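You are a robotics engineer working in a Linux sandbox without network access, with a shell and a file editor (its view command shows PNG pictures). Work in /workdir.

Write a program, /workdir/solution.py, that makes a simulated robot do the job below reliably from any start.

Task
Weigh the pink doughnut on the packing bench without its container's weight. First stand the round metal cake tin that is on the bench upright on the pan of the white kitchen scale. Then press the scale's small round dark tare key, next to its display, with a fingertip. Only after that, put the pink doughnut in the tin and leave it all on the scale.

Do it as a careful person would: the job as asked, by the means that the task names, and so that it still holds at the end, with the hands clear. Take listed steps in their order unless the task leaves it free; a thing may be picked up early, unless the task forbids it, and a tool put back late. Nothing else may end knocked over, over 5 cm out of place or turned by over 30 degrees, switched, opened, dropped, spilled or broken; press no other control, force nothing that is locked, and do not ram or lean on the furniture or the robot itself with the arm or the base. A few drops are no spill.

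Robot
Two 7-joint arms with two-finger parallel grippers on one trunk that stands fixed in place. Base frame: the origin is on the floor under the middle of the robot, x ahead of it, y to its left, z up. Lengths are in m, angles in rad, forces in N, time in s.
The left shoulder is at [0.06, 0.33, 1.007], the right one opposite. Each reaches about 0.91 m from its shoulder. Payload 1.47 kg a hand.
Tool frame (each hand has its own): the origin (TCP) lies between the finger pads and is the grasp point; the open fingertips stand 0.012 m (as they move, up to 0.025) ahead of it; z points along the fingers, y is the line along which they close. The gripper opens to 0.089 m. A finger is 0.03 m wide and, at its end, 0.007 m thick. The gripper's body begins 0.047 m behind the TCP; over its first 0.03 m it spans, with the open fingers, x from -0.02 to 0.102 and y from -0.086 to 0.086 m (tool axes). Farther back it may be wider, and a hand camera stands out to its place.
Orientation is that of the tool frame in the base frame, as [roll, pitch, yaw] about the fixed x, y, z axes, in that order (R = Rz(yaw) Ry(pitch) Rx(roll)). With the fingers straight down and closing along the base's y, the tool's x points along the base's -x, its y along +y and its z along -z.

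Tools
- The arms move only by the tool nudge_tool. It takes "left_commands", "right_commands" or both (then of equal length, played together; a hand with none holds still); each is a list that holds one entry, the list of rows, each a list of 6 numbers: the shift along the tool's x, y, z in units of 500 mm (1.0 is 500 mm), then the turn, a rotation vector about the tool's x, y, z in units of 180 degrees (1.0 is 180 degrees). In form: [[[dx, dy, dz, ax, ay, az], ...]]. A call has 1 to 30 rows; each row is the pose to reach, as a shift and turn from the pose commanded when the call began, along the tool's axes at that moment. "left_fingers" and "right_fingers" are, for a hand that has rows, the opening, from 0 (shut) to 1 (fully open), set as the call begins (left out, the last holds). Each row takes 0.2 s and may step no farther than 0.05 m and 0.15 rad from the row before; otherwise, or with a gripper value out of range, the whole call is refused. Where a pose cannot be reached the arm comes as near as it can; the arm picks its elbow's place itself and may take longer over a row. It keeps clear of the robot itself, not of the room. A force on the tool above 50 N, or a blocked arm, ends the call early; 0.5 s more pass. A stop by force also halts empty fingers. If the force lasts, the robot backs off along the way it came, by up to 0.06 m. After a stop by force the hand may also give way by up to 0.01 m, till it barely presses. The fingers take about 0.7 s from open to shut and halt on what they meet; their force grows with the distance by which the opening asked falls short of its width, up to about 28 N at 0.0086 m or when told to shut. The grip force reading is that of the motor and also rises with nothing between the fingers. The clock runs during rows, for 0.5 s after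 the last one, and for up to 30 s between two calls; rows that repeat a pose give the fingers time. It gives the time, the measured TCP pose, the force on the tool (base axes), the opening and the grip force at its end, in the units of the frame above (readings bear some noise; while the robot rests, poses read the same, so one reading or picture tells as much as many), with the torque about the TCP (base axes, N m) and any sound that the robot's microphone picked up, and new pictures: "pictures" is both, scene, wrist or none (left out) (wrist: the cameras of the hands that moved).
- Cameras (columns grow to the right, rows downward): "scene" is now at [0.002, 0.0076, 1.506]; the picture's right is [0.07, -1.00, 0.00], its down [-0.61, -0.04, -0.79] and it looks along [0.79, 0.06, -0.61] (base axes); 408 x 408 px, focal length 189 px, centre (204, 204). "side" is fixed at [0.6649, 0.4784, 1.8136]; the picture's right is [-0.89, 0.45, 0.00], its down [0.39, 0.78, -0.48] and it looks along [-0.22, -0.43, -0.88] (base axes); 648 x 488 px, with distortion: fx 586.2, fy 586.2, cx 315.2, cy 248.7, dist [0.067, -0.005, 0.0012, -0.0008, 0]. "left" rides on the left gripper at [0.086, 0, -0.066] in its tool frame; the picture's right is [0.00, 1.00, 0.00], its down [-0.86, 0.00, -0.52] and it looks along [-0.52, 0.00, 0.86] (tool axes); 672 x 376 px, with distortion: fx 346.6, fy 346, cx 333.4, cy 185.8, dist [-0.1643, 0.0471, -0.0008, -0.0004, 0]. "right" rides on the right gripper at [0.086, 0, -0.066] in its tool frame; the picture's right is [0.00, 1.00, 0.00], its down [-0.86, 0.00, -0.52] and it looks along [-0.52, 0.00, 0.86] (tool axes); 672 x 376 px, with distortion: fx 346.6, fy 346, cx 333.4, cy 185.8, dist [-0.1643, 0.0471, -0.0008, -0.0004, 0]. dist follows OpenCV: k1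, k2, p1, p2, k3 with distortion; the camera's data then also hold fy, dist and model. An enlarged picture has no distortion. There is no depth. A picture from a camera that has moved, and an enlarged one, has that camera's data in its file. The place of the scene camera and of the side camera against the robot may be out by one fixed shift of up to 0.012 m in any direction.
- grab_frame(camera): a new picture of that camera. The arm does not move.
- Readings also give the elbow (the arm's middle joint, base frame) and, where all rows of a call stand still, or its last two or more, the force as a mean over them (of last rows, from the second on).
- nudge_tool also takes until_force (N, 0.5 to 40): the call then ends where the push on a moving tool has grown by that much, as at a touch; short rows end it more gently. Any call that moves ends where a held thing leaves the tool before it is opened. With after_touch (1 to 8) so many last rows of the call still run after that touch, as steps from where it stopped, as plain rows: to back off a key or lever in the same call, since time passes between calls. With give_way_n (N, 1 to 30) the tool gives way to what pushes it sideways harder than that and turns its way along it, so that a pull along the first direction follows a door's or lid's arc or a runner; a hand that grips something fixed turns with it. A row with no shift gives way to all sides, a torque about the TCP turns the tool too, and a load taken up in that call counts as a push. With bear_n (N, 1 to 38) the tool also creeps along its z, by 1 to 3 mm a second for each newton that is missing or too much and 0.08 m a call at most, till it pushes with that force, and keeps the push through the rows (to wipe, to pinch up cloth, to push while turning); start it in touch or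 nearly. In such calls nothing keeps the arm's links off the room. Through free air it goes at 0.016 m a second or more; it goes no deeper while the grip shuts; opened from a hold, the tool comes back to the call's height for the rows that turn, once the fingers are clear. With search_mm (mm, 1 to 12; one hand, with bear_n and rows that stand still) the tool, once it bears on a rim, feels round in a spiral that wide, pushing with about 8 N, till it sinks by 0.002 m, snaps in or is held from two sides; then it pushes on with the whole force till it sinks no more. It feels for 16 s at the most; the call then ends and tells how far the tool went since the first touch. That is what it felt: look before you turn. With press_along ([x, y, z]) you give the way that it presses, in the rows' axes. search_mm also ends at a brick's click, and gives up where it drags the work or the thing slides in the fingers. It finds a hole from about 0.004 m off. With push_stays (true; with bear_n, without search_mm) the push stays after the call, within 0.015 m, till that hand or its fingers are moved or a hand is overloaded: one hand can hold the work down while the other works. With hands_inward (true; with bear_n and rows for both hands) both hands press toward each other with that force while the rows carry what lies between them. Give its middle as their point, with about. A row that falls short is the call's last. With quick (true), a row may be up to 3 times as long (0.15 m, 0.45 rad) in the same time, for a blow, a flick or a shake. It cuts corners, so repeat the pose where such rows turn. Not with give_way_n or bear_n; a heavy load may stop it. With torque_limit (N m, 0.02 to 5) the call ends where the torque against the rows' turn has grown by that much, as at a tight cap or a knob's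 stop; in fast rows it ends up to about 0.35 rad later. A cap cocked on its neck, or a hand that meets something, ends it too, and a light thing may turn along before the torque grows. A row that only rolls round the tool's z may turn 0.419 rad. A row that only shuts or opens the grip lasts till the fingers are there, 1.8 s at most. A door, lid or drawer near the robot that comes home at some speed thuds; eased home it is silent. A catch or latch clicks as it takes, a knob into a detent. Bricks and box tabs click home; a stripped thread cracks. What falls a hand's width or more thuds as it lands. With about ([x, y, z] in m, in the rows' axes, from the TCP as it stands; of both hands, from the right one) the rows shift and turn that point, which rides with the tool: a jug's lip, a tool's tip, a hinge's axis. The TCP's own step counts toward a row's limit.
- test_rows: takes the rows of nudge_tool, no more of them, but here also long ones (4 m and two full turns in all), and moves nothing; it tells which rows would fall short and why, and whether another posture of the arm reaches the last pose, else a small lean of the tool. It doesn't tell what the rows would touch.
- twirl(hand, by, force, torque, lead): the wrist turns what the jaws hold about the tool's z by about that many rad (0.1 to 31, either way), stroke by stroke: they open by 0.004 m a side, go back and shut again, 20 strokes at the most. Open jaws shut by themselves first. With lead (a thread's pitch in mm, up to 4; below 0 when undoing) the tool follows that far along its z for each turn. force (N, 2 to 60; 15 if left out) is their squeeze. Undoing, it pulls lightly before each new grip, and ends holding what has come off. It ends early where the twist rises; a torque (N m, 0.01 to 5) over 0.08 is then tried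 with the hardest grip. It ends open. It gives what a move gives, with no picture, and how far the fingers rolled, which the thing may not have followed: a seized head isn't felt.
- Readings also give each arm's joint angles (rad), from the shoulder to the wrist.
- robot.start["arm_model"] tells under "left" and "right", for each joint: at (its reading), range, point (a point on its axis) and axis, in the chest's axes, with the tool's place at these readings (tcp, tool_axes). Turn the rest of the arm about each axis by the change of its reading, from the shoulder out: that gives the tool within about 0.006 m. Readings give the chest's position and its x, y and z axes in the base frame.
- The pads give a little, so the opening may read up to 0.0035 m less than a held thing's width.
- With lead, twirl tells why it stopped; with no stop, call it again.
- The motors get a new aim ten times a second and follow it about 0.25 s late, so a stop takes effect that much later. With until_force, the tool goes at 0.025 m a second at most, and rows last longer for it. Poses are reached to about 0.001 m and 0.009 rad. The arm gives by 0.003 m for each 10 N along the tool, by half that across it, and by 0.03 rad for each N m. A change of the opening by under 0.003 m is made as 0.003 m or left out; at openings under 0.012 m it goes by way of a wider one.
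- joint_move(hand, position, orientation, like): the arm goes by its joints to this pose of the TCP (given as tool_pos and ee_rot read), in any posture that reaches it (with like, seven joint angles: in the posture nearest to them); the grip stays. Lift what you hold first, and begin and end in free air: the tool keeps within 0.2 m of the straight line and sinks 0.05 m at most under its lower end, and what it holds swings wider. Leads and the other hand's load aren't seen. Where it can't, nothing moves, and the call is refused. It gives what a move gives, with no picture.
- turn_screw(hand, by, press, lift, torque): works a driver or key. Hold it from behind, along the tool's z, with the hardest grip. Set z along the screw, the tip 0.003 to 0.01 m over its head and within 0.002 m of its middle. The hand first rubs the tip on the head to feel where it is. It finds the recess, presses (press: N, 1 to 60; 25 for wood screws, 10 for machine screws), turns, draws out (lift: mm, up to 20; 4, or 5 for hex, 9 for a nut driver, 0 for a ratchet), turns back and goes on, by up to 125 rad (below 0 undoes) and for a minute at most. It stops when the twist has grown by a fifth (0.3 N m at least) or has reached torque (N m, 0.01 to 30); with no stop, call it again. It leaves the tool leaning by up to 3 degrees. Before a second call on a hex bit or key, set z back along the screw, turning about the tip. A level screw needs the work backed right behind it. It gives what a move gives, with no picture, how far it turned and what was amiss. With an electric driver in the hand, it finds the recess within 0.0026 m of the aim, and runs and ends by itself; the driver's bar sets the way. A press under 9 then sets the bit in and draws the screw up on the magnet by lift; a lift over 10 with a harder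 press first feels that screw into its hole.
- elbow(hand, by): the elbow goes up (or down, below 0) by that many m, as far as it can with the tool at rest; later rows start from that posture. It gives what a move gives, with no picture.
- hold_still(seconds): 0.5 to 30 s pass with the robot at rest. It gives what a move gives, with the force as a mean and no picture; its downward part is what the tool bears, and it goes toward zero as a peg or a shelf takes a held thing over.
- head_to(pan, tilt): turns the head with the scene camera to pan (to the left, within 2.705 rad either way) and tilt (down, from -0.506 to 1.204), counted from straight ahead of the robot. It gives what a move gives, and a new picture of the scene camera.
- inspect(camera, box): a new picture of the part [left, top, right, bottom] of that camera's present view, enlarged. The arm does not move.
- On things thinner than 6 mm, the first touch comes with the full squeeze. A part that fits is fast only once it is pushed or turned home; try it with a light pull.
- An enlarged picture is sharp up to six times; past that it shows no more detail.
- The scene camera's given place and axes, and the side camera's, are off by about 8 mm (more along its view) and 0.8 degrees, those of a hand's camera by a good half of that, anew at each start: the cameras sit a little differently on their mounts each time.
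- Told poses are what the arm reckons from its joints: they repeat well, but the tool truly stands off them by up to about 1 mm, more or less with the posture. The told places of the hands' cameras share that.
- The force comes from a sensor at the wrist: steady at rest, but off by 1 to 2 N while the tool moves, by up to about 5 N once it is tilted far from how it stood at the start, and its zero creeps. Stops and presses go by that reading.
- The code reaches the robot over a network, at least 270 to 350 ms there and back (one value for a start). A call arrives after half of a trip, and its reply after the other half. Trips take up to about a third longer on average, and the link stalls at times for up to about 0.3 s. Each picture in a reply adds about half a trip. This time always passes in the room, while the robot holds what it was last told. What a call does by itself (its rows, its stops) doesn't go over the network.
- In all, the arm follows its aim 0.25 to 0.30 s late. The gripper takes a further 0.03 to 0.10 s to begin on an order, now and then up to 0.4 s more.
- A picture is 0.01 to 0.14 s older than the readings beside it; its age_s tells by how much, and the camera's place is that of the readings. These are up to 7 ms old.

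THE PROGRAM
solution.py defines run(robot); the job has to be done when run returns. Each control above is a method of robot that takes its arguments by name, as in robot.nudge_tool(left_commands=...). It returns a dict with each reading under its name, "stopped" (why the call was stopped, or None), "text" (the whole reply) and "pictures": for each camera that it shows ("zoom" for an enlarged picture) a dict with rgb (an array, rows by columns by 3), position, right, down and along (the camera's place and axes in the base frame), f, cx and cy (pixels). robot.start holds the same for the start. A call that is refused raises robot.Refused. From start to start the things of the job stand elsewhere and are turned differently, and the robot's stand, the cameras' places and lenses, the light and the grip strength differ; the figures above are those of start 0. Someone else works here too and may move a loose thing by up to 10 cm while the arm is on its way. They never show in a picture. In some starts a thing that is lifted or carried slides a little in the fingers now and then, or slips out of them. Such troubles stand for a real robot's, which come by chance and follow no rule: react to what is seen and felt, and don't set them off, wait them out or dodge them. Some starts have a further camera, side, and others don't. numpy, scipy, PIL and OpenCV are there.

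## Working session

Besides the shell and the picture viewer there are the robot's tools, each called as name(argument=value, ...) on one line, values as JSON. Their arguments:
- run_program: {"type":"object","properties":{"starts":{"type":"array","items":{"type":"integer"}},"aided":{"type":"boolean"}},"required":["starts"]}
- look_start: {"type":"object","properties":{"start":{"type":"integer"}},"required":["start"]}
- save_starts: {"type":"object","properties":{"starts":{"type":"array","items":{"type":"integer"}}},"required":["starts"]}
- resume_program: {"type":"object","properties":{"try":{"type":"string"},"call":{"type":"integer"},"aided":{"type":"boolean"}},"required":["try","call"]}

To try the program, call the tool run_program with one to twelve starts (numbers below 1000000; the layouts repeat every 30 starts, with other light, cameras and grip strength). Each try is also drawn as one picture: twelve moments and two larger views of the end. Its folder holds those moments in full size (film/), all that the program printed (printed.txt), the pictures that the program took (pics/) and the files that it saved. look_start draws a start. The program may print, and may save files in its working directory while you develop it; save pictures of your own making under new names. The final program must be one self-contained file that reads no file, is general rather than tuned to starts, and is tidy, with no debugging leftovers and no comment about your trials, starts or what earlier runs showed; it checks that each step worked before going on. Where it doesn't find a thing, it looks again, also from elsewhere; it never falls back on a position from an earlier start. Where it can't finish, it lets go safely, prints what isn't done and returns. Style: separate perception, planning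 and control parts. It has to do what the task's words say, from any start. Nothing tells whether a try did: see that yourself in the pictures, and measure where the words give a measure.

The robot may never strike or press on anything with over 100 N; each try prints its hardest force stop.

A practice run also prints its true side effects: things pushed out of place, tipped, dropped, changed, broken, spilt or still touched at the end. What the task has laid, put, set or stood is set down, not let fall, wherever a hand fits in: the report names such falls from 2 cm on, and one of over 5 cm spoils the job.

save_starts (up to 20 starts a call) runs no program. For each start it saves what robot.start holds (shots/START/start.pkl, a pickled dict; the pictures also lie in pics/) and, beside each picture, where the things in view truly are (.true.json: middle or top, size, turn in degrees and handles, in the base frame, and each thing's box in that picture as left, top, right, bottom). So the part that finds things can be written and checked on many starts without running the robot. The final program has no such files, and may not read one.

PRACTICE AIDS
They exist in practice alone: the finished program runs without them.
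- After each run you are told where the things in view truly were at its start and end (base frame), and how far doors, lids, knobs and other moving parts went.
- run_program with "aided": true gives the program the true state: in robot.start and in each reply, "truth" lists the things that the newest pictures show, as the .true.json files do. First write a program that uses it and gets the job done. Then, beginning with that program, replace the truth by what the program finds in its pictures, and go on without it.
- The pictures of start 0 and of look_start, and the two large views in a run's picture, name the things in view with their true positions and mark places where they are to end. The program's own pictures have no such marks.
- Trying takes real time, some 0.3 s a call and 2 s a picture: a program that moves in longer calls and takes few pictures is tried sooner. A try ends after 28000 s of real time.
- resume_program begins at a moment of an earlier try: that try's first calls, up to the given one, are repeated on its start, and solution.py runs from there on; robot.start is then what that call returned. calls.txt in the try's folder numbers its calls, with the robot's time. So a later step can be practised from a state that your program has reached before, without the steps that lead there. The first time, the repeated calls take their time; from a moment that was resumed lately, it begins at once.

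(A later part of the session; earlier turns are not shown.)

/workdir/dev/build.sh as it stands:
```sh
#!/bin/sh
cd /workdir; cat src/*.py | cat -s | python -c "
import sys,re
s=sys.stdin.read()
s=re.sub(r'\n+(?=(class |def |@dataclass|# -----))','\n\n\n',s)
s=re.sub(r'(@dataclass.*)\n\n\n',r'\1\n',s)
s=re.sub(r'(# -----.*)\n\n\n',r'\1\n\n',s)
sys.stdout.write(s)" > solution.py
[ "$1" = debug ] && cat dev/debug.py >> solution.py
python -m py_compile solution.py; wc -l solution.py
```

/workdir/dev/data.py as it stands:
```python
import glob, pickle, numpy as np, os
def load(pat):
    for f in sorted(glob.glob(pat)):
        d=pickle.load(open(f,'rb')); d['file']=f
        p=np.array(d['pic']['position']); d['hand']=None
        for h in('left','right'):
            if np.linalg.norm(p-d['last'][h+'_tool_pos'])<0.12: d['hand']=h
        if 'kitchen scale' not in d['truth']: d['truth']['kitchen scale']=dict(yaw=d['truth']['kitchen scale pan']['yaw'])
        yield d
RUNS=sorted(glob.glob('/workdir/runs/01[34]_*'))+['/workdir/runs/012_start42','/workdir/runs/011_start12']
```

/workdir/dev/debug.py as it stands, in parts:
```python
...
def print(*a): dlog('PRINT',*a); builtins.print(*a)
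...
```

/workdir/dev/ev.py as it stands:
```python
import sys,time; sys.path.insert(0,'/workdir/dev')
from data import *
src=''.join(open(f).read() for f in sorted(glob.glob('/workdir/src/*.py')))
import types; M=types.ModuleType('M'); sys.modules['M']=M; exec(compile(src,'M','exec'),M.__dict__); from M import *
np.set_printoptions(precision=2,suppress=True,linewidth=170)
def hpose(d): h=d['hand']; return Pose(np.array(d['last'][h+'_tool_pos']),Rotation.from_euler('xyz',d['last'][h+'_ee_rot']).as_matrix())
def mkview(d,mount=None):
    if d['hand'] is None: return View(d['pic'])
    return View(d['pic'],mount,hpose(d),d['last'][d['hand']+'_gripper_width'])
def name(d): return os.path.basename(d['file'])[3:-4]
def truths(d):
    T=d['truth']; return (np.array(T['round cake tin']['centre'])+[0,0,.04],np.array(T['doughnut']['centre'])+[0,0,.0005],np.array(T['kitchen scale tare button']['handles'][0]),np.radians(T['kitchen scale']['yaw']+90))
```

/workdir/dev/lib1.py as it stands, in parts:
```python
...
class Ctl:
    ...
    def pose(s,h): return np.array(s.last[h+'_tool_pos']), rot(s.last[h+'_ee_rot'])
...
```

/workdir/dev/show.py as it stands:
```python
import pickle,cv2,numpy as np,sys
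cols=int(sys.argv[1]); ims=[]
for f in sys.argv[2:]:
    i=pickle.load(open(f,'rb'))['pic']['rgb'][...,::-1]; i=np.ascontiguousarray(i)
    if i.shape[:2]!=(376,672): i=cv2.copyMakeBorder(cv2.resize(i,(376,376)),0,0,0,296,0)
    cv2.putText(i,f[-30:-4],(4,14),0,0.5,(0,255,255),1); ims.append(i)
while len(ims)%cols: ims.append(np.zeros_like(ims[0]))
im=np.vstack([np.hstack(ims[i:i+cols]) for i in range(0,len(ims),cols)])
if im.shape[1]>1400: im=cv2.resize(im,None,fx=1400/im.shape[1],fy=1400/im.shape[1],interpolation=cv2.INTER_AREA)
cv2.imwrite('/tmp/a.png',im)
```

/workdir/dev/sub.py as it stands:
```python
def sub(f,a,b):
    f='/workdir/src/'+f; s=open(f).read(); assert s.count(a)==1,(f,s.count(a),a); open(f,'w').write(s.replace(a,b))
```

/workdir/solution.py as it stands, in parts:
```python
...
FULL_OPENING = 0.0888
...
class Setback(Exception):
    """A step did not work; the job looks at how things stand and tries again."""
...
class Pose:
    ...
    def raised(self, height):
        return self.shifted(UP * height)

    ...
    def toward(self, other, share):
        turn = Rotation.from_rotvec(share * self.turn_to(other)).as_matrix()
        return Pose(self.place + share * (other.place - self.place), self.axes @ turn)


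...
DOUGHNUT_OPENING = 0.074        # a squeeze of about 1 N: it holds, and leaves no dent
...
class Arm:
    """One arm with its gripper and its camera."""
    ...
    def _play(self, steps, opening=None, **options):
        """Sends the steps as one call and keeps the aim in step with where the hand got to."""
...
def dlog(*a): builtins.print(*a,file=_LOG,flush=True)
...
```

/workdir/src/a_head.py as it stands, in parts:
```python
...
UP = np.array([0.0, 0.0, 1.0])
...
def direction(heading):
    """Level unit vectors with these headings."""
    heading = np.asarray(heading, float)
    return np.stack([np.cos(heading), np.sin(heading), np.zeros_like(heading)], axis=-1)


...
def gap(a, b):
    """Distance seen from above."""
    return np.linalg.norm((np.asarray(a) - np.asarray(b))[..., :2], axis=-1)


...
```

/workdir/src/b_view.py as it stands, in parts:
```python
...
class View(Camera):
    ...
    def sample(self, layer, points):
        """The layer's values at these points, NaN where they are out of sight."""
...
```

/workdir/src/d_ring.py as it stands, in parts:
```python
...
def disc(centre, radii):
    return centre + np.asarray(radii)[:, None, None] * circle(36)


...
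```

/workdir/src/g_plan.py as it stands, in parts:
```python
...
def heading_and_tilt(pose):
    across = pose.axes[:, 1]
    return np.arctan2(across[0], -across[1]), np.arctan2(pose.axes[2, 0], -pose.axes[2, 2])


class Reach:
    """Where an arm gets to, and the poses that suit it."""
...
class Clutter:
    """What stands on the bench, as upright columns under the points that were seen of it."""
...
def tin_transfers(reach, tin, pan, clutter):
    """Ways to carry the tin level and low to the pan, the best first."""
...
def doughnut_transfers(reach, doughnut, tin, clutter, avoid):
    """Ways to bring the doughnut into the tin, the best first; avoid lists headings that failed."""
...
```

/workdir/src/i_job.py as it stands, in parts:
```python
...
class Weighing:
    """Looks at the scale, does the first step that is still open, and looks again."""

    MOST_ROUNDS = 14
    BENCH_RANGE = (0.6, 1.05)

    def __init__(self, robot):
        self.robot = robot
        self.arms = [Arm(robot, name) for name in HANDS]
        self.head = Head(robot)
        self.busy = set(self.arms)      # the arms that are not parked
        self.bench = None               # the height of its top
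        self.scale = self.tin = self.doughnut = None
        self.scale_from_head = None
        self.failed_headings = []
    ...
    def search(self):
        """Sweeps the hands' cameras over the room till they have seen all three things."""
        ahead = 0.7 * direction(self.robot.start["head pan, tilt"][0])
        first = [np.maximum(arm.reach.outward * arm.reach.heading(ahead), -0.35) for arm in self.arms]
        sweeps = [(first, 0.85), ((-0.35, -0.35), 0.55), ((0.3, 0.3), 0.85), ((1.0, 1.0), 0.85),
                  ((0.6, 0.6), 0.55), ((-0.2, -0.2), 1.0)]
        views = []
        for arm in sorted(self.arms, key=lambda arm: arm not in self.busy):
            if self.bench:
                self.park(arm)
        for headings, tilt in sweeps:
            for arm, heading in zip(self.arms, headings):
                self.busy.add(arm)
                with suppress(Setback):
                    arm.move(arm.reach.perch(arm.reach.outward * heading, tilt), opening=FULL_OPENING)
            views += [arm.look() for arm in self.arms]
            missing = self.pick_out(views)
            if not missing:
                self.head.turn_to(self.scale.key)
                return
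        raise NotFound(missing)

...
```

View /tmp/a.png

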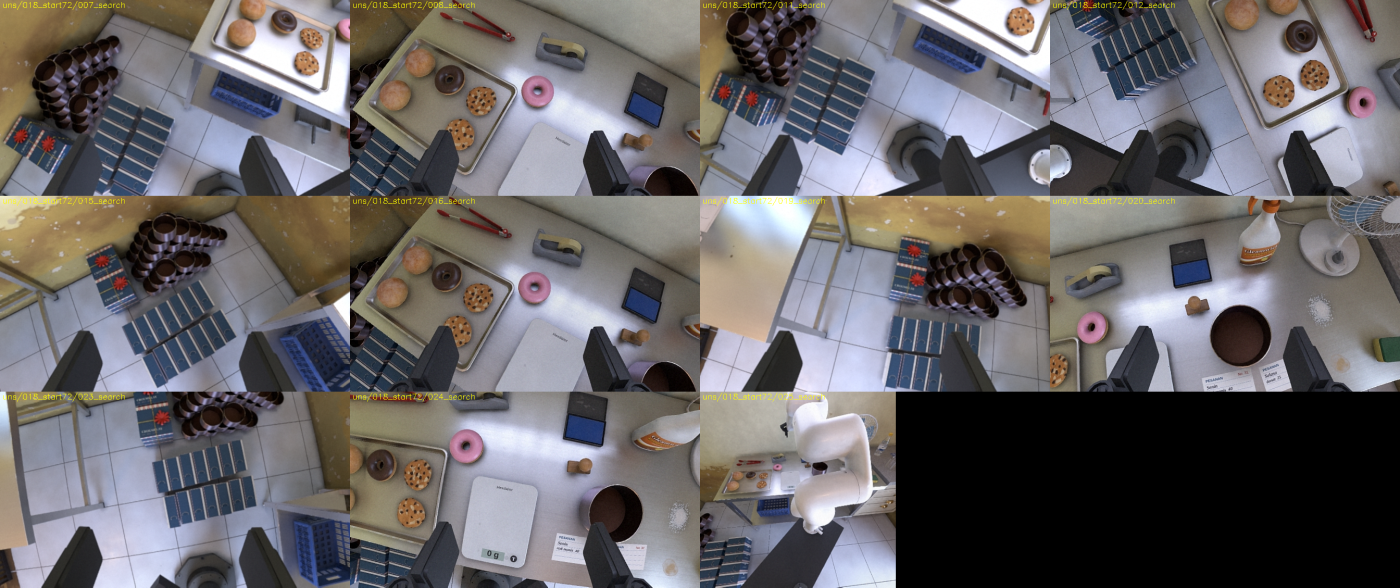

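```bash
cd /workdir/dev; python - <<'E'
from sub import sub
sub('i_job.py','''        sweeps = [(first, 0.85), ((-0.35, -0.35), 0.55), ((0.3, 0.3), 0.85), ((1.0, 1.0), 0.85),
                  ((0.6, 0.6), 0.55), ((-0.2, -0.2), 1.0)]
''','''        sweeps = [(first, 0.85), (first, 0.4)] + [((heading, heading), tilt) for heading, tilt in self.SWEEPS]
''')
sub('i_job.py','''    BENCH_RANGE = (0.6, 1.05)
''','''    BENCH_RANGE = (0.6, 1.05)
    SWEEPS = ((0.6, 0.5), (1.0, 0.85), (1.0, 0.45), (0.3, 0.85), (0.15, 0.5), (-0.2, 1.0))
''')
E
cat > t9.py <<'E'
from ev import *
import json
R=[Reach(np.array([0.06,0.33,1.007])),Reach(np.array([0.06,-0.33,1.007]))]
L={'near':([.67,-.23],[.608,.04],[.77,.16]),'near2':([.67,-.38],[.608,-.11],[.77,.01]),'13':([.77,-.38],[.708,-.11],[.87,.01]),'17':([.77,-.33],[.708,-.06],[.87,.06]),'20':([.77,-.23],[.708,.04],[.87,.16]),'12':([.276,-.742],[.423,-.508],[.622,-.537])}
C=Clutter(np.zeros((0,3)),.85)
for k,(t,p,d) in L.items():
    p=np.r_[p,.868]; out=[];o2=[]
    for r in(0.05,0.1):
      for a in np.arange(8)*np.pi/4:
        tin=np.r_[t,.93]+r*direction(a); re=min(R,key=lambda x:max(gap(tin,x.shoulder),gap(p,x.shoulder)))
        P=tin_transfers(re,tin,p,C); out.append(f'{heading_and_tilt(P[0].grasp)[1]:.1f}' if P else '---')
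        dn=np.r_[d,.867]+r*direction(a); re=min(R,key=lambda x:max(gap(dn,x.shoulder),gap(p,x.shoulder)))
        P=doughnut_transfers(re,dn,p+UP*.08,C,[]); o2.append(f'{heading_and_tilt(P[0].grasp)[1]:.1f}/{heading_and_tilt(P[0].release)[1]:.1f}' if P else '---')
    print(k,'tin',*out); print(k,'dn ',*o2)
E
python t9.py
```

```text
near tin 0.5 0.5 0.5 0.5 0.5 0.5 0.5 0.5 0.5 0.5 0.5 0.5 0.5 0.5 0.5 0.5
near dn  0.6/0.0 0.6/0.0 0.5/0.0 0.6/0.0 0.6/0.0 0.5/0.0 0.6/0.0 0.6/0.0 0.6/0.0 0.6/0.0 0.6/0.0 0.6/0.0 0.6/0.0 0.6/0.0 0.6/0.0 0.6/0.0
near2 tin 0.5 0.5 0.5 0.5 0.5 0.5 0.5 0.5 0.5 0.5 0.5 0.5 0.5 0.5 0.5 0.5
near2 dn  0.6/0.0 0.6/0.0 0.6/0.0 0.6/0.0 0.6/0.0 0.5/0.0 0.5/0.0 0.5/0.0 0.8/0.0 0.6/0.0 0.6/0.0 0.6/0.0 0.5/0.0 0.6/0.0 0.6/0.0 0.6/0.0
13 tin 0.5 0.5 0.5 0.5 0.5 0.5 0.5 0.5 0.5 0.5 0.5 0.5 0.5 0.5 0.5 0.5
13 dn  --- 1.0/0.4 0.9/0.4 0.9/0.4 0.9/0.4 0.5/0.0 0.7/0.0 --- --- --- 0.9/0.4 0.9/0.4 0.9/0.4 0.5/0.0 0.6/0.0 ---
17 tin 0.5 0.5 0.5 0.5 0.5 0.5 0.5 0.5 0.5 0.5 0.5 0.5 0.5 0.5 0.5 0.5
17 dn  --- 0.8/0.2 0.8/0.2 0.8/0.2 0.8/0.2 0.8/0.2 0.8/0.2 --- --- --- 0.8/0.2 0.8/0.2 0.8/0.2 0.6/0.0 0.7/0.0 ---
20 tin 0.5 0.5 0.5 0.5 0.5 0.5 0.5 0.5 0.5 0.5 0.5 0.5 0.5 0.5 0.5 0.5
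20 dn  0.8/0.1 0.7/0.1 0.6/0.1 0.6/0.1 0.6/0.1 0.6/0.1 0.6/0.1 0.8/0.1 --- 0.9/0.1 0.6/0.1 0.6/0.1 0.6/0.1 0.6/0.1 0.7/0.1 ---
12 tin 0.5 0.5 0.5 0.5 0.5 0.5 0.5 0.5 0.5 0.5 0.5 0.5 0.5 0.5 0.5 0.5
12 dn  0.5/0.0 0.6/0.0 0.5/0.0 0.5/0.0 0.6/0.0 0.6/0.0 0.6/0.0 0.5/0.0 0.5/0.0 0.6/0.0 0.6/0.0 0.6/0.0 0.6/0.0 0.6/0.0 0.6/0.0 0.6/0.0
```

```bash
cd /workdir; cat > dev/fault.py <<'E'
# ---- fault injection, development only
import os, inspect as _I
_FAULTS=FAULTLIST
_cnt='/tmp/fault_count'; _k=int.from_bytes(os.urandom(2),'big')
def _pick(robot):
    return _FAULTS[int(robot.start['left_tool_pos'][0]*1e4+robot.start['right_tool_pos'][1]*1e4+0.5)%len(_FAULTS)]
_state=dict(fault=None,n={},done=False)
_move=Arm.move
def _faulty(self,*goals,**kw):
    who=_I.stack()[1].function; n=_state['n'][who]=_state['n'].get(who,0)+1
    if _state['fault'] is None: _state['fault']=_pick(self.robot); dlog('PRINT fault',_state['fault']); builtins.print('fault',_state['fault'])
    w,k,f=_state['fault']; f=f[0]+(f[1]-f[0])*(_k%100)/100
    if who==w and n==k:
        _move(self,self.aim.toward(goals[0],f),**kw); held=0.0 if w=='carry_tin' else DOUGHNUT_OPENING
        dlog('PRINT drop at',round(f,2),np.round(self.pose.place,3))
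        self._play([self.aim]*2,0.03 if w=='carry_tin' else FULL_OPENING)
        if w=='carry_tin': _move(self,self.aim.raised(0.02))
        self._play([self.aim]*3,held)
        raise Setback('injected drop')
    return _move(self,*goals,**kw)
Arm.move=_faulty
E
cat > dev/buildf.sh <<'E'
#!/bin/sh
cd /workdir; dev/build.sh debug; sed "s/FAULTLIST/$1/" dev/fault.py >> solution.py; python -m py_compile solution.py
E
chmod +x dev/buildf.sh; dev/buildf.sh "[('carry_tin',2,(0.4,0.85)),('carry_doughnut',2,(0.1,0.8)),('carry_doughnut',2,(0.3,0.7))]"
```

```text
1380 solution.py
```

run_program(starts=[0,1,2,3,4,5,12,13], aided=true)

```text
start 0: the program ran to its end; ended at 345 s after 221 calls; force stops 0; side effects: none; picture: runs/019_start0/film.png
truly, at the start (base frame, m): round cake tin middle [0.67, -0.28, 0.89], turned 0.0 degrees; kitchen scale pan top [0.608, -0.01, 0.868], turned -90.0 degrees; kitchen scale tare button middle [0.504, -0.065, 0.869], slid to -0.0 (shut 0.0, open 0.002); doughnut middle [0.77, 0.11, 0.866]; sponge middle [0.53, -0.7, 0.866]; cookie middle [0.565, 0.235, 0.861], turned 0.0 degrees; kitchen scale middle [0.59, -0.01, 0.859], turned -90.0 degrees
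truly, at the end (base frame, m): round cake tin middle [0.592, -0.013, 0.908], turned 16.0 degrees; kitchen scale pan top [0.608, -0.01, 0.868], turned -90.0 degrees; kitchen scale tare button middle [0.504, -0.065, 0.869], slid to -0.0 (shut 0.0, open 0.002); doughnut middle [0.71, 0.079, 0.875]; bread roll middle [0.561, 0.465, 0.877]; order card middle [0.55, -0.38, 0.85], turned -85.0 degrees; bread roll middle [0.68, 0.459, 0.877]; baking tray middle [0.62, 0.35, 0.859], turned 90.0 degrees; doughnut middle [0.68, 0.345, 0.87]; cookie middle [0.565, 0.235, 0.861], turned 0.0 degrees; desk fan vanes middle [0.845, -0.627, 1.115], turned to 0.0 degrees (shut 0.0, open 180.0); order card middle [0.55, -0.23, 0.85], turned -90.0 degrees; sponge middle [0.53, -0.7, 0.866]
truly, parts that move: kitchen scale tare button slides from 0 (shut) to 2 (open) mm: -0 at the start, -0 to 1.3 on the way, -0 at the end; desk fan speed dial turns from 0 (shut) to 120 (open) degrees: 0 at the start, 0 to 0 on the way, 0 at the end; desk fan vanes turns from 0 (shut) to 180 (open) degrees: 0 at the start, 0 to 0 on the way, 0 at the end
fault ('carry_doughnut', 2, (0.3, 0.7))
Setback: injected drop.
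Setback: the fingers met something on the way down round the doughnut.
Setback: the fingers met something on the way down round the doughnut.
Setback: the left arm did not get where it was sent.
Setback: the left arm did not get where it was sent.
Setback: the left arm did not get where it was sent.
Setback: the left arm did not get where it was sent.
Setback: the fingers met something on the way down round the doughnut.
Setback: the fingers met something on the way down round the doughnut.
Setback: the fingers met something on the way down round the doughnut.
Setback: the fingers met something on the way down round the doughnut.
Setback: the fingers met something on the way down round the doughnut.
Not done: the doughnut is not in the tin; the display shows no weight.

start 1: the program ran to its end; ended at 201 s after 112 calls; force stops 0; side effects: none; picture: runs/019_start1/film.png
truly, at the start (base frame, m): round cake tin middle [0.67, -0.33, 0.89], turned 0.0 degrees; kitchen scale pan top [0.608, -0.06, 0.868], turned -90.0 degrees; kitchen scale tare button middle [0.504, -0.115, 0.869], slid to -0.0 (shut 0.0, open 0.002); doughnut middle [0.77, 0.06, 0.866]; sponge middle [0.53, -0.75, 0.866]
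truly, at the end (base frame, m): round cake tin middle [0.607, -0.059, 0.908], turned 24.0 degrees; kitchen scale pan top [0.608, -0.06, 0.868], turned -90.0 degrees; kitchen scale tare button middle [0.504, -0.115, 0.869], slid to -0.0 (shut 0.0, open 0.002); doughnut middle [0.598, -0.052, 0.889]; bread roll middle [0.561, 0.415, 0.877]; order card middle [0.55, -0.43, 0.85], turned -85.0 degrees; bread roll middle [0.68, 0.409, 0.877]; order card middle [0.55, -0.28, 0.85], turned -90.0 degrees; baking tray middle [0.62, 0.3, 0.859], turned 90.0 degrees; doughnut middle [0.68, 0.295, 0.87]; spray bottle trigger middle [0.89, -0.393, 1.075], turned to -0.0 degrees (shut 0.0, open 20.0); cookie middle [0.565, 0.185, 0.861], turned 0.0 degrees
truly, parts that move: kitchen scale tare button slides from 0 (shut) to 2 (open) mm: -0 at the start, -0 to 1.3 on the way, -0 at the end; spray bottle trigger turns from 0 (shut) to 20 (open) degrees: -0 at the start, -0 to -0 on the way, -0 at the end; desk fan speed dial turns from 0 (shut) to 120 (open) degrees: 0 at the start, 0 to 0 on the way, 0 at the end
fault ('carry_tin', 2, (0.4, 0.85))
Setback: the fingers did not close on the tin's wall.
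Setback: injected drop.
Done: the doughnut lies in the tin on the tared scale.

start 2: the program ran to its end; ended at 161 s after 96 calls; force stops 0; side effects: none; picture: runs/019_start2/film.png
truly, at the start (base frame, m): round cake tin middle [0.67, -0.38, 0.89], turned 0.0 degrees; kitchen scale pan top [0.608, -0.11, 0.868], turned -90.0 degrees; kitchen scale tare button middle [0.504, -0.165, 0.869], slid to -0.0 (shut 0.0, open 0.002); doughnut middle [0.77, 0.01, 0.866]; order card middle [0.55, -0.33, 0.85], turned -90.0 degrees; cookie middle [0.565, 0.135, 0.861], turned 0.0 degrees; kitchen scale middle [0.59, -0.11, 0.859], turned -90.0 degrees; order card middle [0.55, -0.48, 0.85], turned -85.0 degrees; cookie middle [0.675, 0.135, 0.861], turned 70.0 degrees
truly, at the end (base frame, m): round cake tin middle [0.61, -0.11, 0.908], turned 29.0 degrees; kitchen scale pan top [0.608, -0.11, 0.868], turned -90.0 degrees; kitchen scale tare button middle [0.504, -0.165, 0.869], slid to -0.0 (shut 0.0, open 0.002); doughnut middle [0.597, -0.116, 0.889]; bread roll middle [0.561, 0.365, 0.877]; order card middle [0.55, -0.48, 0.85], turned -85.0 degrees; order card middle [0.55, -0.33, 0.85], turned -90.0 degrees; bread roll middle [0.68, 0.359, 0.877]; baking tray middle [0.62, 0.25, 0.859], turned 90.0 degrees; doughnut middle [0.68, 0.245, 0.87]
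truly, parts that move: kitchen scale tare button slides from 0 (shut) to 2 (open) mm: -0 at the start, -0 to 1.3 on the way, -0 at the end
fault ('carry_tin', 2, (0.4, 0.85))
Setback: injected drop.
Done: the doughnut lies in the tin on the tared scale.

start 3: the program ran to its end; ended at 156 s after 90 calls; force stops 0; side effects: round cake tin was let fall 2 cm into its place; picture: runs/019_start3/film.png
truly, at the start (base frame, m): round cake tin middle [0.67, -0.28, 0.89], turned 0.0 degrees; kitchen scale pan top [0.608, -0.01, 0.868], turned -90.0 degrees; kitchen scale tare button middle [0.504, -0.065, 0.869], slid to -0.0 (shut 0.0, open 0.002); doughnut middle [0.77, 0.11, 0.866]; cookie middle [0.565, 0.235, 0.861], turned 0.0 degrees; sponge middle [0.53, -0.7, 0.866]; kitchen scale middle [0.59, -0.01, 0.859], turned -90.0 degrees; cookie middle [0.675, 0.235, 0.861], turned 70.0 degrees; baking tray middle [0.62, 0.35, 0.859], turned 90.0 degrees
truly, at the end (base frame, m): round cake tin middle [0.598, -0.014, 0.908], turned 25.0 degrees; kitchen scale pan top [0.608, -0.01, 0.868], turned -90.0 degrees; kitchen scale tare button middle [0.504, -0.065, 0.869], slid to -0.0 (shut 0.0, open 0.002); doughnut middle [0.59, -0.008, 0.889]; bread roll middle [0.561, 0.465, 0.877]; order card middle [0.55, -0.38, 0.85], turned -85.0 degrees; bread roll middle [0.68, 0.459, 0.877]; baking tray middle [0.62, 0.35, 0.859], turned 90.0 degrees; doughnut middle [0.68, 0.345, 0.87]; cookie middle [0.565, 0.235, 0.861], turned 0.0 degrees; order card middle [0.55, -0.23, 0.85], turned -90.0 degrees; desk fan vanes middle [0.845, -0.627, 1.115], turned to 0.0 degrees (shut 0.0, open 180.0); sponge middle [0.53, -0.7, 0.866]
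truly, parts that move: kitchen scale tare button slides from 0 (shut) to 2 (open) mm: -0 at the start, -0 to 1.2 on the way, -0 at the end; desk fan speed dial turns from 0 (shut) to 120 (open) degrees: 0 at the start, 0 to 0 on the way, 0 at the end; desk fan vanes turns from 0 (shut) to 180 (open) degrees: 0 at the start, 0 to 0 on the way, 0 at the end
fault ('carry_tin', 2, (0.4, 0.85))
Setback: injected drop.
Setback: the fingers did not close on the tin's wall.
Done: the doughnut lies in the tin on the tared scale.

start 4: the program ran to its end; ended at 207 s after 120 calls; force stops 0; side effects: none; picture: runs/019_start4/film.png
truly, at the start (base frame, m): round cake tin middle [0.72, -0.23, 0.89], turned 0.0 degrees; kitchen scale pan top [0.658, 0.04, 0.868], turned -90.0 degrees; kitchen scale tare button middle [0.554, -0.015, 0.869], slid to -0.0 (shut 0.0, open 0.002); doughnut middle [0.82, 0.16, 0.866]
truly, at the end (base frame, m): round cake tin middle [0.658, 0.039, 0.908], turned 25.0 degrees; kitchen scale pan top [0.658, 0.04, 0.868], turned -90.0 degrees; kitchen scale tare button middle [0.554, -0.015, 0.869], slid to -0.0 (shut 0.0, open 0.002); doughnut middle [0.783, 0.158, 0.866]; bread roll middle [0.611, 0.515, 0.877]; order card middle [0.6, -0.33, 0.85], turned -85.0 degrees; cookie middle [0.615, 0.285, 0.861], turned 0.0 degrees; baking tray middle [0.67, 0.4, 0.859], turned 90.0 degrees; sponge middle [0.58, -0.65, 0.866]; bread roll middle [0.73, 0.509, 0.877]; doughnut middle [0.73, 0.395, 0.87]
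truly, parts that move: kitchen scale tare button slides from 0 (shut) to 2 (open) mm: -0 at the start, -0 to 1.4 on the way, -0 at the end; desk fan speed dial turns from 0 (shut) to 120 (open) degrees: 0 at the start, 0 to 0 on the way, 0 at the end; desk fan vanes turns from 0 (shut) to 180 (open) degrees: 0 at the start, 0 to 0 on the way, 0 at the end
fault ('carry_doughnut', 2, (0.3, 0.7))
Setback: injected drop.
Cannot see the pink doughnut.
Cannot see the pink doughnut.
Not done: the doughnut is not in the tin; the display shows no weight.

start 5: the program ran to its end; ended at 393 s after 244 calls; force stops 0; side effects: none; picture: runs/019_start5/film.png
truly, at the start (base frame, m): round cake tin middle [0.72, -0.38, 0.89], turned 0.0 degrees; kitchen scale pan top [0.658, -0.11, 0.868], turned -90.0 degrees; kitchen scale tare button middle [0.554, -0.165, 0.869], slid to -0.0 (shut 0.0, open 0.002); doughnut middle [0.82, 0.01, 0.866]; order card middle [0.6, -0.33, 0.85], turned -90.0 degrees; order card middle [0.6, -0.48, 0.85], turned -85.0 degrees; kitchen scale middle [0.64, -0.11, 0.859], turned -90.0 degrees
truly, at the end (base frame, m): round cake tin middle [0.65, -0.113, 0.908], turned 24.0 degrees; kitchen scale pan top [0.658, -0.11, 0.868], turned -90.0 degrees; kitchen scale tare button middle [0.554, -0.165, 0.869], slid to -0.0 (shut 0.0, open 0.002); doughnut middle [0.743, -0.018, 0.876]; bread roll middle [0.611, 0.365, 0.877]; order card middle [0.6, -0.48, 0.85], turned -85.0 degrees; order card middle [0.6, -0.33, 0.85], turned -90.0 degrees; bread roll middle [0.73, 0.359, 0.877]
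truly, parts that move: kitchen scale tare button slides from 0 (shut) to 2 (open) mm: -0 at the start, -0 to 1.4 on the way, -0 at the end
fault ('carry_doughnut', 2, (0.3, 0.7))
Setback: injected drop.
Setback: the fingers met something on the way down round the doughnut.
Setback: the fingers met something on the way down round the doughnut.
Setback: the fingers met something on the way down round the doughnut.
Setback: the fingers met something on the way down round the doughnut.
Setback: the fingers met something on the way down round the doughnut.
Setback: the fingers met something on the way down round the doughnut.
Setback: the fingers met something on the way down round the doughnut.
Setback: the fingers met something on the way down round the doughnut.
Setback: the fingers met something on the way down round the doughnut.
Setback: the fingers met something on the way down round the doughnut.
Not done: the doughnut is not in the tin; the display shows no weight.

start 12: the program ran to its end; ended at 385 s after 246 calls; force stops 0; side effects: none; picture: runs/019_start12/film.png
truly, at the start (base frame, m): round cake tin middle [0.276, -0.742, 0.89], turned -45.0 degrees; kitchen scale pan top [0.423, -0.508, 0.868], turned -135.0 degrees; kitchen scale tare button middle [0.311, -0.473, 0.869], slid to -0.0 (shut 0.0, open 0.002); doughnut middle [0.622, -0.537, 0.866]; order card middle [0.12, -0.728, 0.85], turned -130.0 degrees; order card middle [0.227, -0.622, 0.85], turned -135.0 degrees; desk fan vanes middle [0.155, -1.112, 1.115], turned to 0.0 degrees (shut 0.0, open 180.0); sponge middle [-0.12, -0.94, 0.866]; spray bottle middle [0.361, -0.969, 0.985], turned -135.0 degrees; rubber stamp middle [0.41, -0.749, 0.889], turned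 -130.0 degrees
truly, at the end (base frame, m): round cake tin middle [0.417, -0.502, 0.908], turned -9.0 degrees; kitchen scale pan top [0.423, -0.508, 0.868], turned -135.0 degrees; kitchen scale tare button middle [0.311, -0.473, 0.869], slid to -0.0 (shut 0.0, open 0.002); doughnut middle [0.541, -0.532, 0.877]; kitchen scale middle [0.41, -0.495, 0.859], turned -135.0 degrees; cookie middle [0.566, -0.304, 0.861], turned -45.0 degrees; cookie middle [0.644, -0.382, 0.861], turned 25.0 degrees; doughnut middle [0.725, -0.307, 0.87]
truly, parts that move: kitchen scale tare button slides from 0 (shut) to 2 (open) mm: -0 at the start, -0 to 1.5 on the way, -0 at the end; desk fan vanes turns from 0 (shut) to 180 (open) degrees: 0 at the start, 0 to 0 on the way, 0 at the end; desk fan speed dial turns from 0 (shut) to 120 (open) degrees: 0 at the start, 0 to 0 on the way, 0 at the end
fault ('carry_doughnut', 2, (0.3, 0.7))
Setback: injected drop.
Setback: the fingers met something on the way down round the doughnut.
Setback: the fingers met something on the way down round the doughnut.
Setback: the fingers met something on the way down round the doughnut.
Setback: the fingers met something on the way down round the doughnut.
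Setback: the fingers met something on the way down round the doughnut.
Setback: the fingers met something on the way down round the doughnut.
Setback: the fingers met something on the way down round the doughnut.
Setback: the fingers met something on the way down round the doughnut.
Setback: the fingers met something on the way down round the doughnut.
Setback: the fingers met something on the way down round the doughnut.
Not done: the doughnut is not in the tin; the display shows no weight.

start 13: the program ran to its end; ended at 162 s after 98 calls; force stops 0; side effects: none; picture: runs/019_start13/film.png
truly, at the start (base frame, m): round cake tin middle [0.77, -0.38, 0.89], turned 0.0 degrees; kitchen scale pan top [0.708, -0.11, 0.868], turned -90.0 degrees; kitchen scale tare button middle [0.604, -0.165, 0.869], slid to -0.0 (shut 0.0, open 0.002); doughnut middle [0.87, 0.01, 0.866]; order card middle [0.65, -0.33, 0.85], turned -90.0 degrees; cookie middle [0.665, 0.135, 0.861], turned 0.0 degrees
truly, at the end (base frame, m): round cake tin middle [0.707, -0.109, 0.908], turned 34.0 degrees; kitchen scale pan top [0.708, -0.11, 0.868], turned -90.0 degrees; kitchen scale tare button middle [0.604, -0.165, 0.869], slid to -0.0 (shut 0.0, open 0.002); doughnut middle [0.689, -0.115, 0.889]; bread roll middle [0.661, 0.365, 0.877]; order card middle [0.65, -0.48, 0.85], turned -85.0 degrees; order card middle [0.65, -0.33, 0.85], turned -90.0 degrees
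truly, parts that move: kitchen scale tare button slides from 0 (shut) to 2 (open) mm: -0 at the start, -0 to 1.2 on the way, -0 at the end
fault ('carry_tin', 2, (0.4, 0.85))
Setback: injected drop.
Done: the doughnut lies in the tin on the tared scale.
```

```bash
cd /workdir; f(){ ls runs/019_start$1/*$2*.pkl | sed -n "$3p"; }; python dev/show.py 3 $(f 0 scan 9) $(f 0 grip_dough 2) $(f 4 scan 9) $(f 5 scan 9) $(f 12 scan 9) $(f 12 grip_dough 2); for s in 0 4; do sed -n '/injected/,$p' runs/019_start$s/log.txt | grep -v -e ' pic ' -e 'test {' -e find_scale -e shows_zero -e 'move<travel<scan' | sed -e 's/F \[.*\] w/w/' -e 's/np.float64//; s/array//g' | cut -c1-120 | head -19; done
```

```text
PRINT Setback: injected drop.
73 126.5 l move<travel<look_for 5 [0.5361, -0.0021, 1.0988] w 0.0888   
    find_tin [ 0.6134 -0.0053  0.9497]
    find_doughnut [0.7043 0.0716 0.8838]
    find_doughnut [0.7105 0.0779 0.87  ]
    doughnut_transfers [([0.63, 0.4 ]), ([-0.22,  0.55])]
82 141.5 l move<travel<grip_doughnut 11 [0.7089, 0.0779, 0.9231] w 0.0888   
    find_doughnut [0.7083 0.0784 0.8776]
84 143.3 l move<grip_doughnut<put_doughnut_in_tin 1 [0.7083, 0.0786, 0.9135] w 0.0888   
85 144.4 l move<settle<grip_doughnut 1 [0.7091, 0.0786, 0.9123] w 0.0888   
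86 147.4 l feel<lower_to_contact<grip_doughnut 14 [0.7091, 0.0781, 0.8888] w 0.0888 stopped in row 11 (left hand): the f
87 148.5 l move<lower_to_contact<grip_doughnut 1 [0.7094, 0.0793, 0.8922] w 0.0888   
88 149.9 l feel<lower_to_contact<grip_doughnut 7 [0.7085, 0.0791, 0.8889] w 0.0888 stopped in row 3 (left hand): the for
89 151.2 l move<grip_doughnut<put_doughnut_in_tin 1 [0.7096, 0.0765, 0.9247] w 0.0888   
PRINT Setback: the fingers met something on the way down round the doughnut.
90 154.5 l move<travel<look_for 12 [0.5363, -0.0034, 1.0985] w 0.0888   
    find_tin [ 0.6132 -0.0055  0.9494]
    find_doughnut [0.7065 0.0731 0.8791]
    find_doughnut [0.711  0.0791 0.8678]
PRINT Setback: injected drop.
69 125.4 l move<travel<look_for 4 [0.5809, 0.044, 1.0971] w 0.0888   
    find_tin [0.6572 0.0379 0.9494]
    find_doughnut None
    find_doughnut None
77 137.7 l move<travel<look_for 1 [0.6711, 0.0907, 1.0778] w 0.0888   
    find_doughnut None
79 140.4 l move<travel<look_for 3 [0.6334, 0.1045, 1.1678] w 0.0888   
    find_doughnut None
81 142.8 l move<travel<look_for 3 [0.7062, 0.1777, 1.137] w 0.0888   
    find_doughnut None
83 145.7 l move<travel<look_for 5 [0.6367, 0.0026, 1.1365] w 0.0888   
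    find_doughnut None
PRINT Cannot see the pink doughnut.
85 150.0 l move<travel<park 12 [0.4771, 0.4366, 1.2179] w 0.0888   
86 151.9 r move<travel<park 1 [0.4759, -0.4367, 1.2175] w 0.0377   
87 154.3 l move<search 7 [0.4646, 0.1823, 1.2164] w 0.0888   
88 156.7 r move<search 7 [0.4642, -0.1826, 1.2177] w 0.0888   
    find_doughnut None
```

View /tmp/a.png

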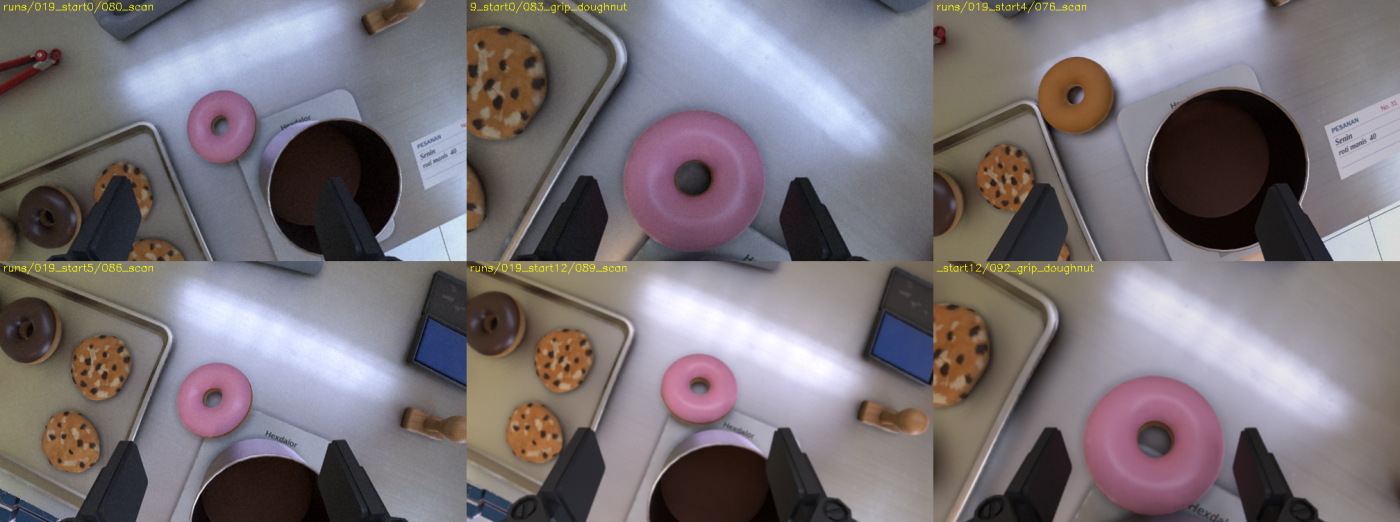

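```bash
cd /workdir; cp -r src /tmp/src_v1; cd dev; cat >> data.py <<'E'
def load2(pat):
    """pictures of the debug build"""
    for f in sorted(glob.glob(pat)):
        d=pickle.load(open(f,'rb')); d['file']=f; p=np.array(d['pic']['position']); d['hand']=None
        for h in('left','right'):
            if np.linalg.norm(p-d['last'][h+'_tool_pos'])<0.12: d['hand']=h
        if d['hand']: yield d
E
cat > t10.py <<'E'
from ev import *
def st(v,pts,tag):
    print(tag,*[n+str(np.nanpercentile(v.sample(getattr(v,n),pts),[2,50,98])) for n in('light','redness','blueness')])
for d in load2('/workdir/runs/019_start4/07*scan*.pkl'):
    v=mkview(d); c=np.array(d['truth']['doughnut']['centre']); st(v,disc(c+UP*.013,[.018,.024,.03,.036]),'dough'); st(v,disc(c,[.002,.005]),'hole')
for r in sorted(glob.glob('/workdir/runs/018*'))[:7]:
    D=list(load2(r+'/*look_for*.pkl')); d=D[-2]; v=mkview(d); c=np.array(d['truth']['round cake tin']['centre'])+UP*.04; st(v,disc(c,np.arange(.005,.056,.005)),'empty')
    d=D[-1]; v=mkview(d); c=np.array(d['truth']['doughnut']['centre']); st(v,disc(c+UP*.013,[.018,.024,.03,.036]),'  pink in tin')
E
python t10.py
```

```text
dough light[0.52 0.62 0.64] redness[0.39 0.41 0.47] blueness[-0.75 -0.64 -0.57]
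hole light[0.28 0.4  0.58] redness[0.12 0.24 0.37] blueness[-0.32  0.03  0.08]
dough light[0.57 0.64 0.67] redness[0.39 0.41 0.46] blueness[-0.74 -0.65 -0.58]
hole light[0.59 0.85 0.97] redness[-0.    0.02  0.09] blueness[0.01 0.07 0.09]
dough light[0.55 0.64 0.67] redness[0.39 0.41 0.45] blueness[-0.75 -0.64 -0.57]
hole light[0.4  0.73 1.  ] redness[-0.    0.04  0.2 ] blueness[-0.05  0.09  0.12]
empty light[0.06 0.2  0.31] redness[0.37 0.45 0.68] blueness[-0.36 -0.22  0.24]
  pink in tin light[0.63 0.81 0.95] redness[0.33 0.41 0.46] blueness[0.15 0.2  0.25]
empty light[0.06 0.2  0.3 ] redness[0.37 0.45 0.71] blueness[-0.35 -0.21  0.27]
  pink in tin light[0.64 0.79 0.92] redness[0.29 0.41 0.49] blueness[0.14 0.2  0.25]
empty light[0.06 0.22 0.31] redness[0.37 0.44 0.67] blueness[-0.35 -0.21  0.07]
  pink in tin light[0.54 0.83 0.94] redness[0.31 0.4  0.53] blueness[0.14 0.2  0.24]
empty light[0.07 0.23 0.33] redness[0.37 0.43 0.6 ] blueness[-0.28 -0.19  0.22]
  pink in tin light[0.48 0.86 1.01] redness[0.29 0.39 0.53] blueness[0.15 0.2  0.25]
empty light[0.06 0.21 0.32] redness[0.37 0.45 0.65] blueness[-0.31 -0.2   0.24]
  pink in tin light[0.64 0.84 0.98] redness[0.29 0.4  0.47] blueness[0.16 0.2  0.25]
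empty light[0.07 0.22 0.33] redness[0.38 0.45 0.6 ] blueness[-0.31 -0.21  0.25]
  pink in tin light[0.66 0.87 1.02] redness[0.3  0.4  0.45] blueness[0.15 0.2  0.24]
empty light[0.07 0.22 0.32] redness[0.37 0.44 0.65] blueness[-0.32 -0.2   0.23]
  pink in tin light[0.64 0.87 1.  ] redness[0.3  0.4  0.49] blueness[0.15 0.2  0.25]
```

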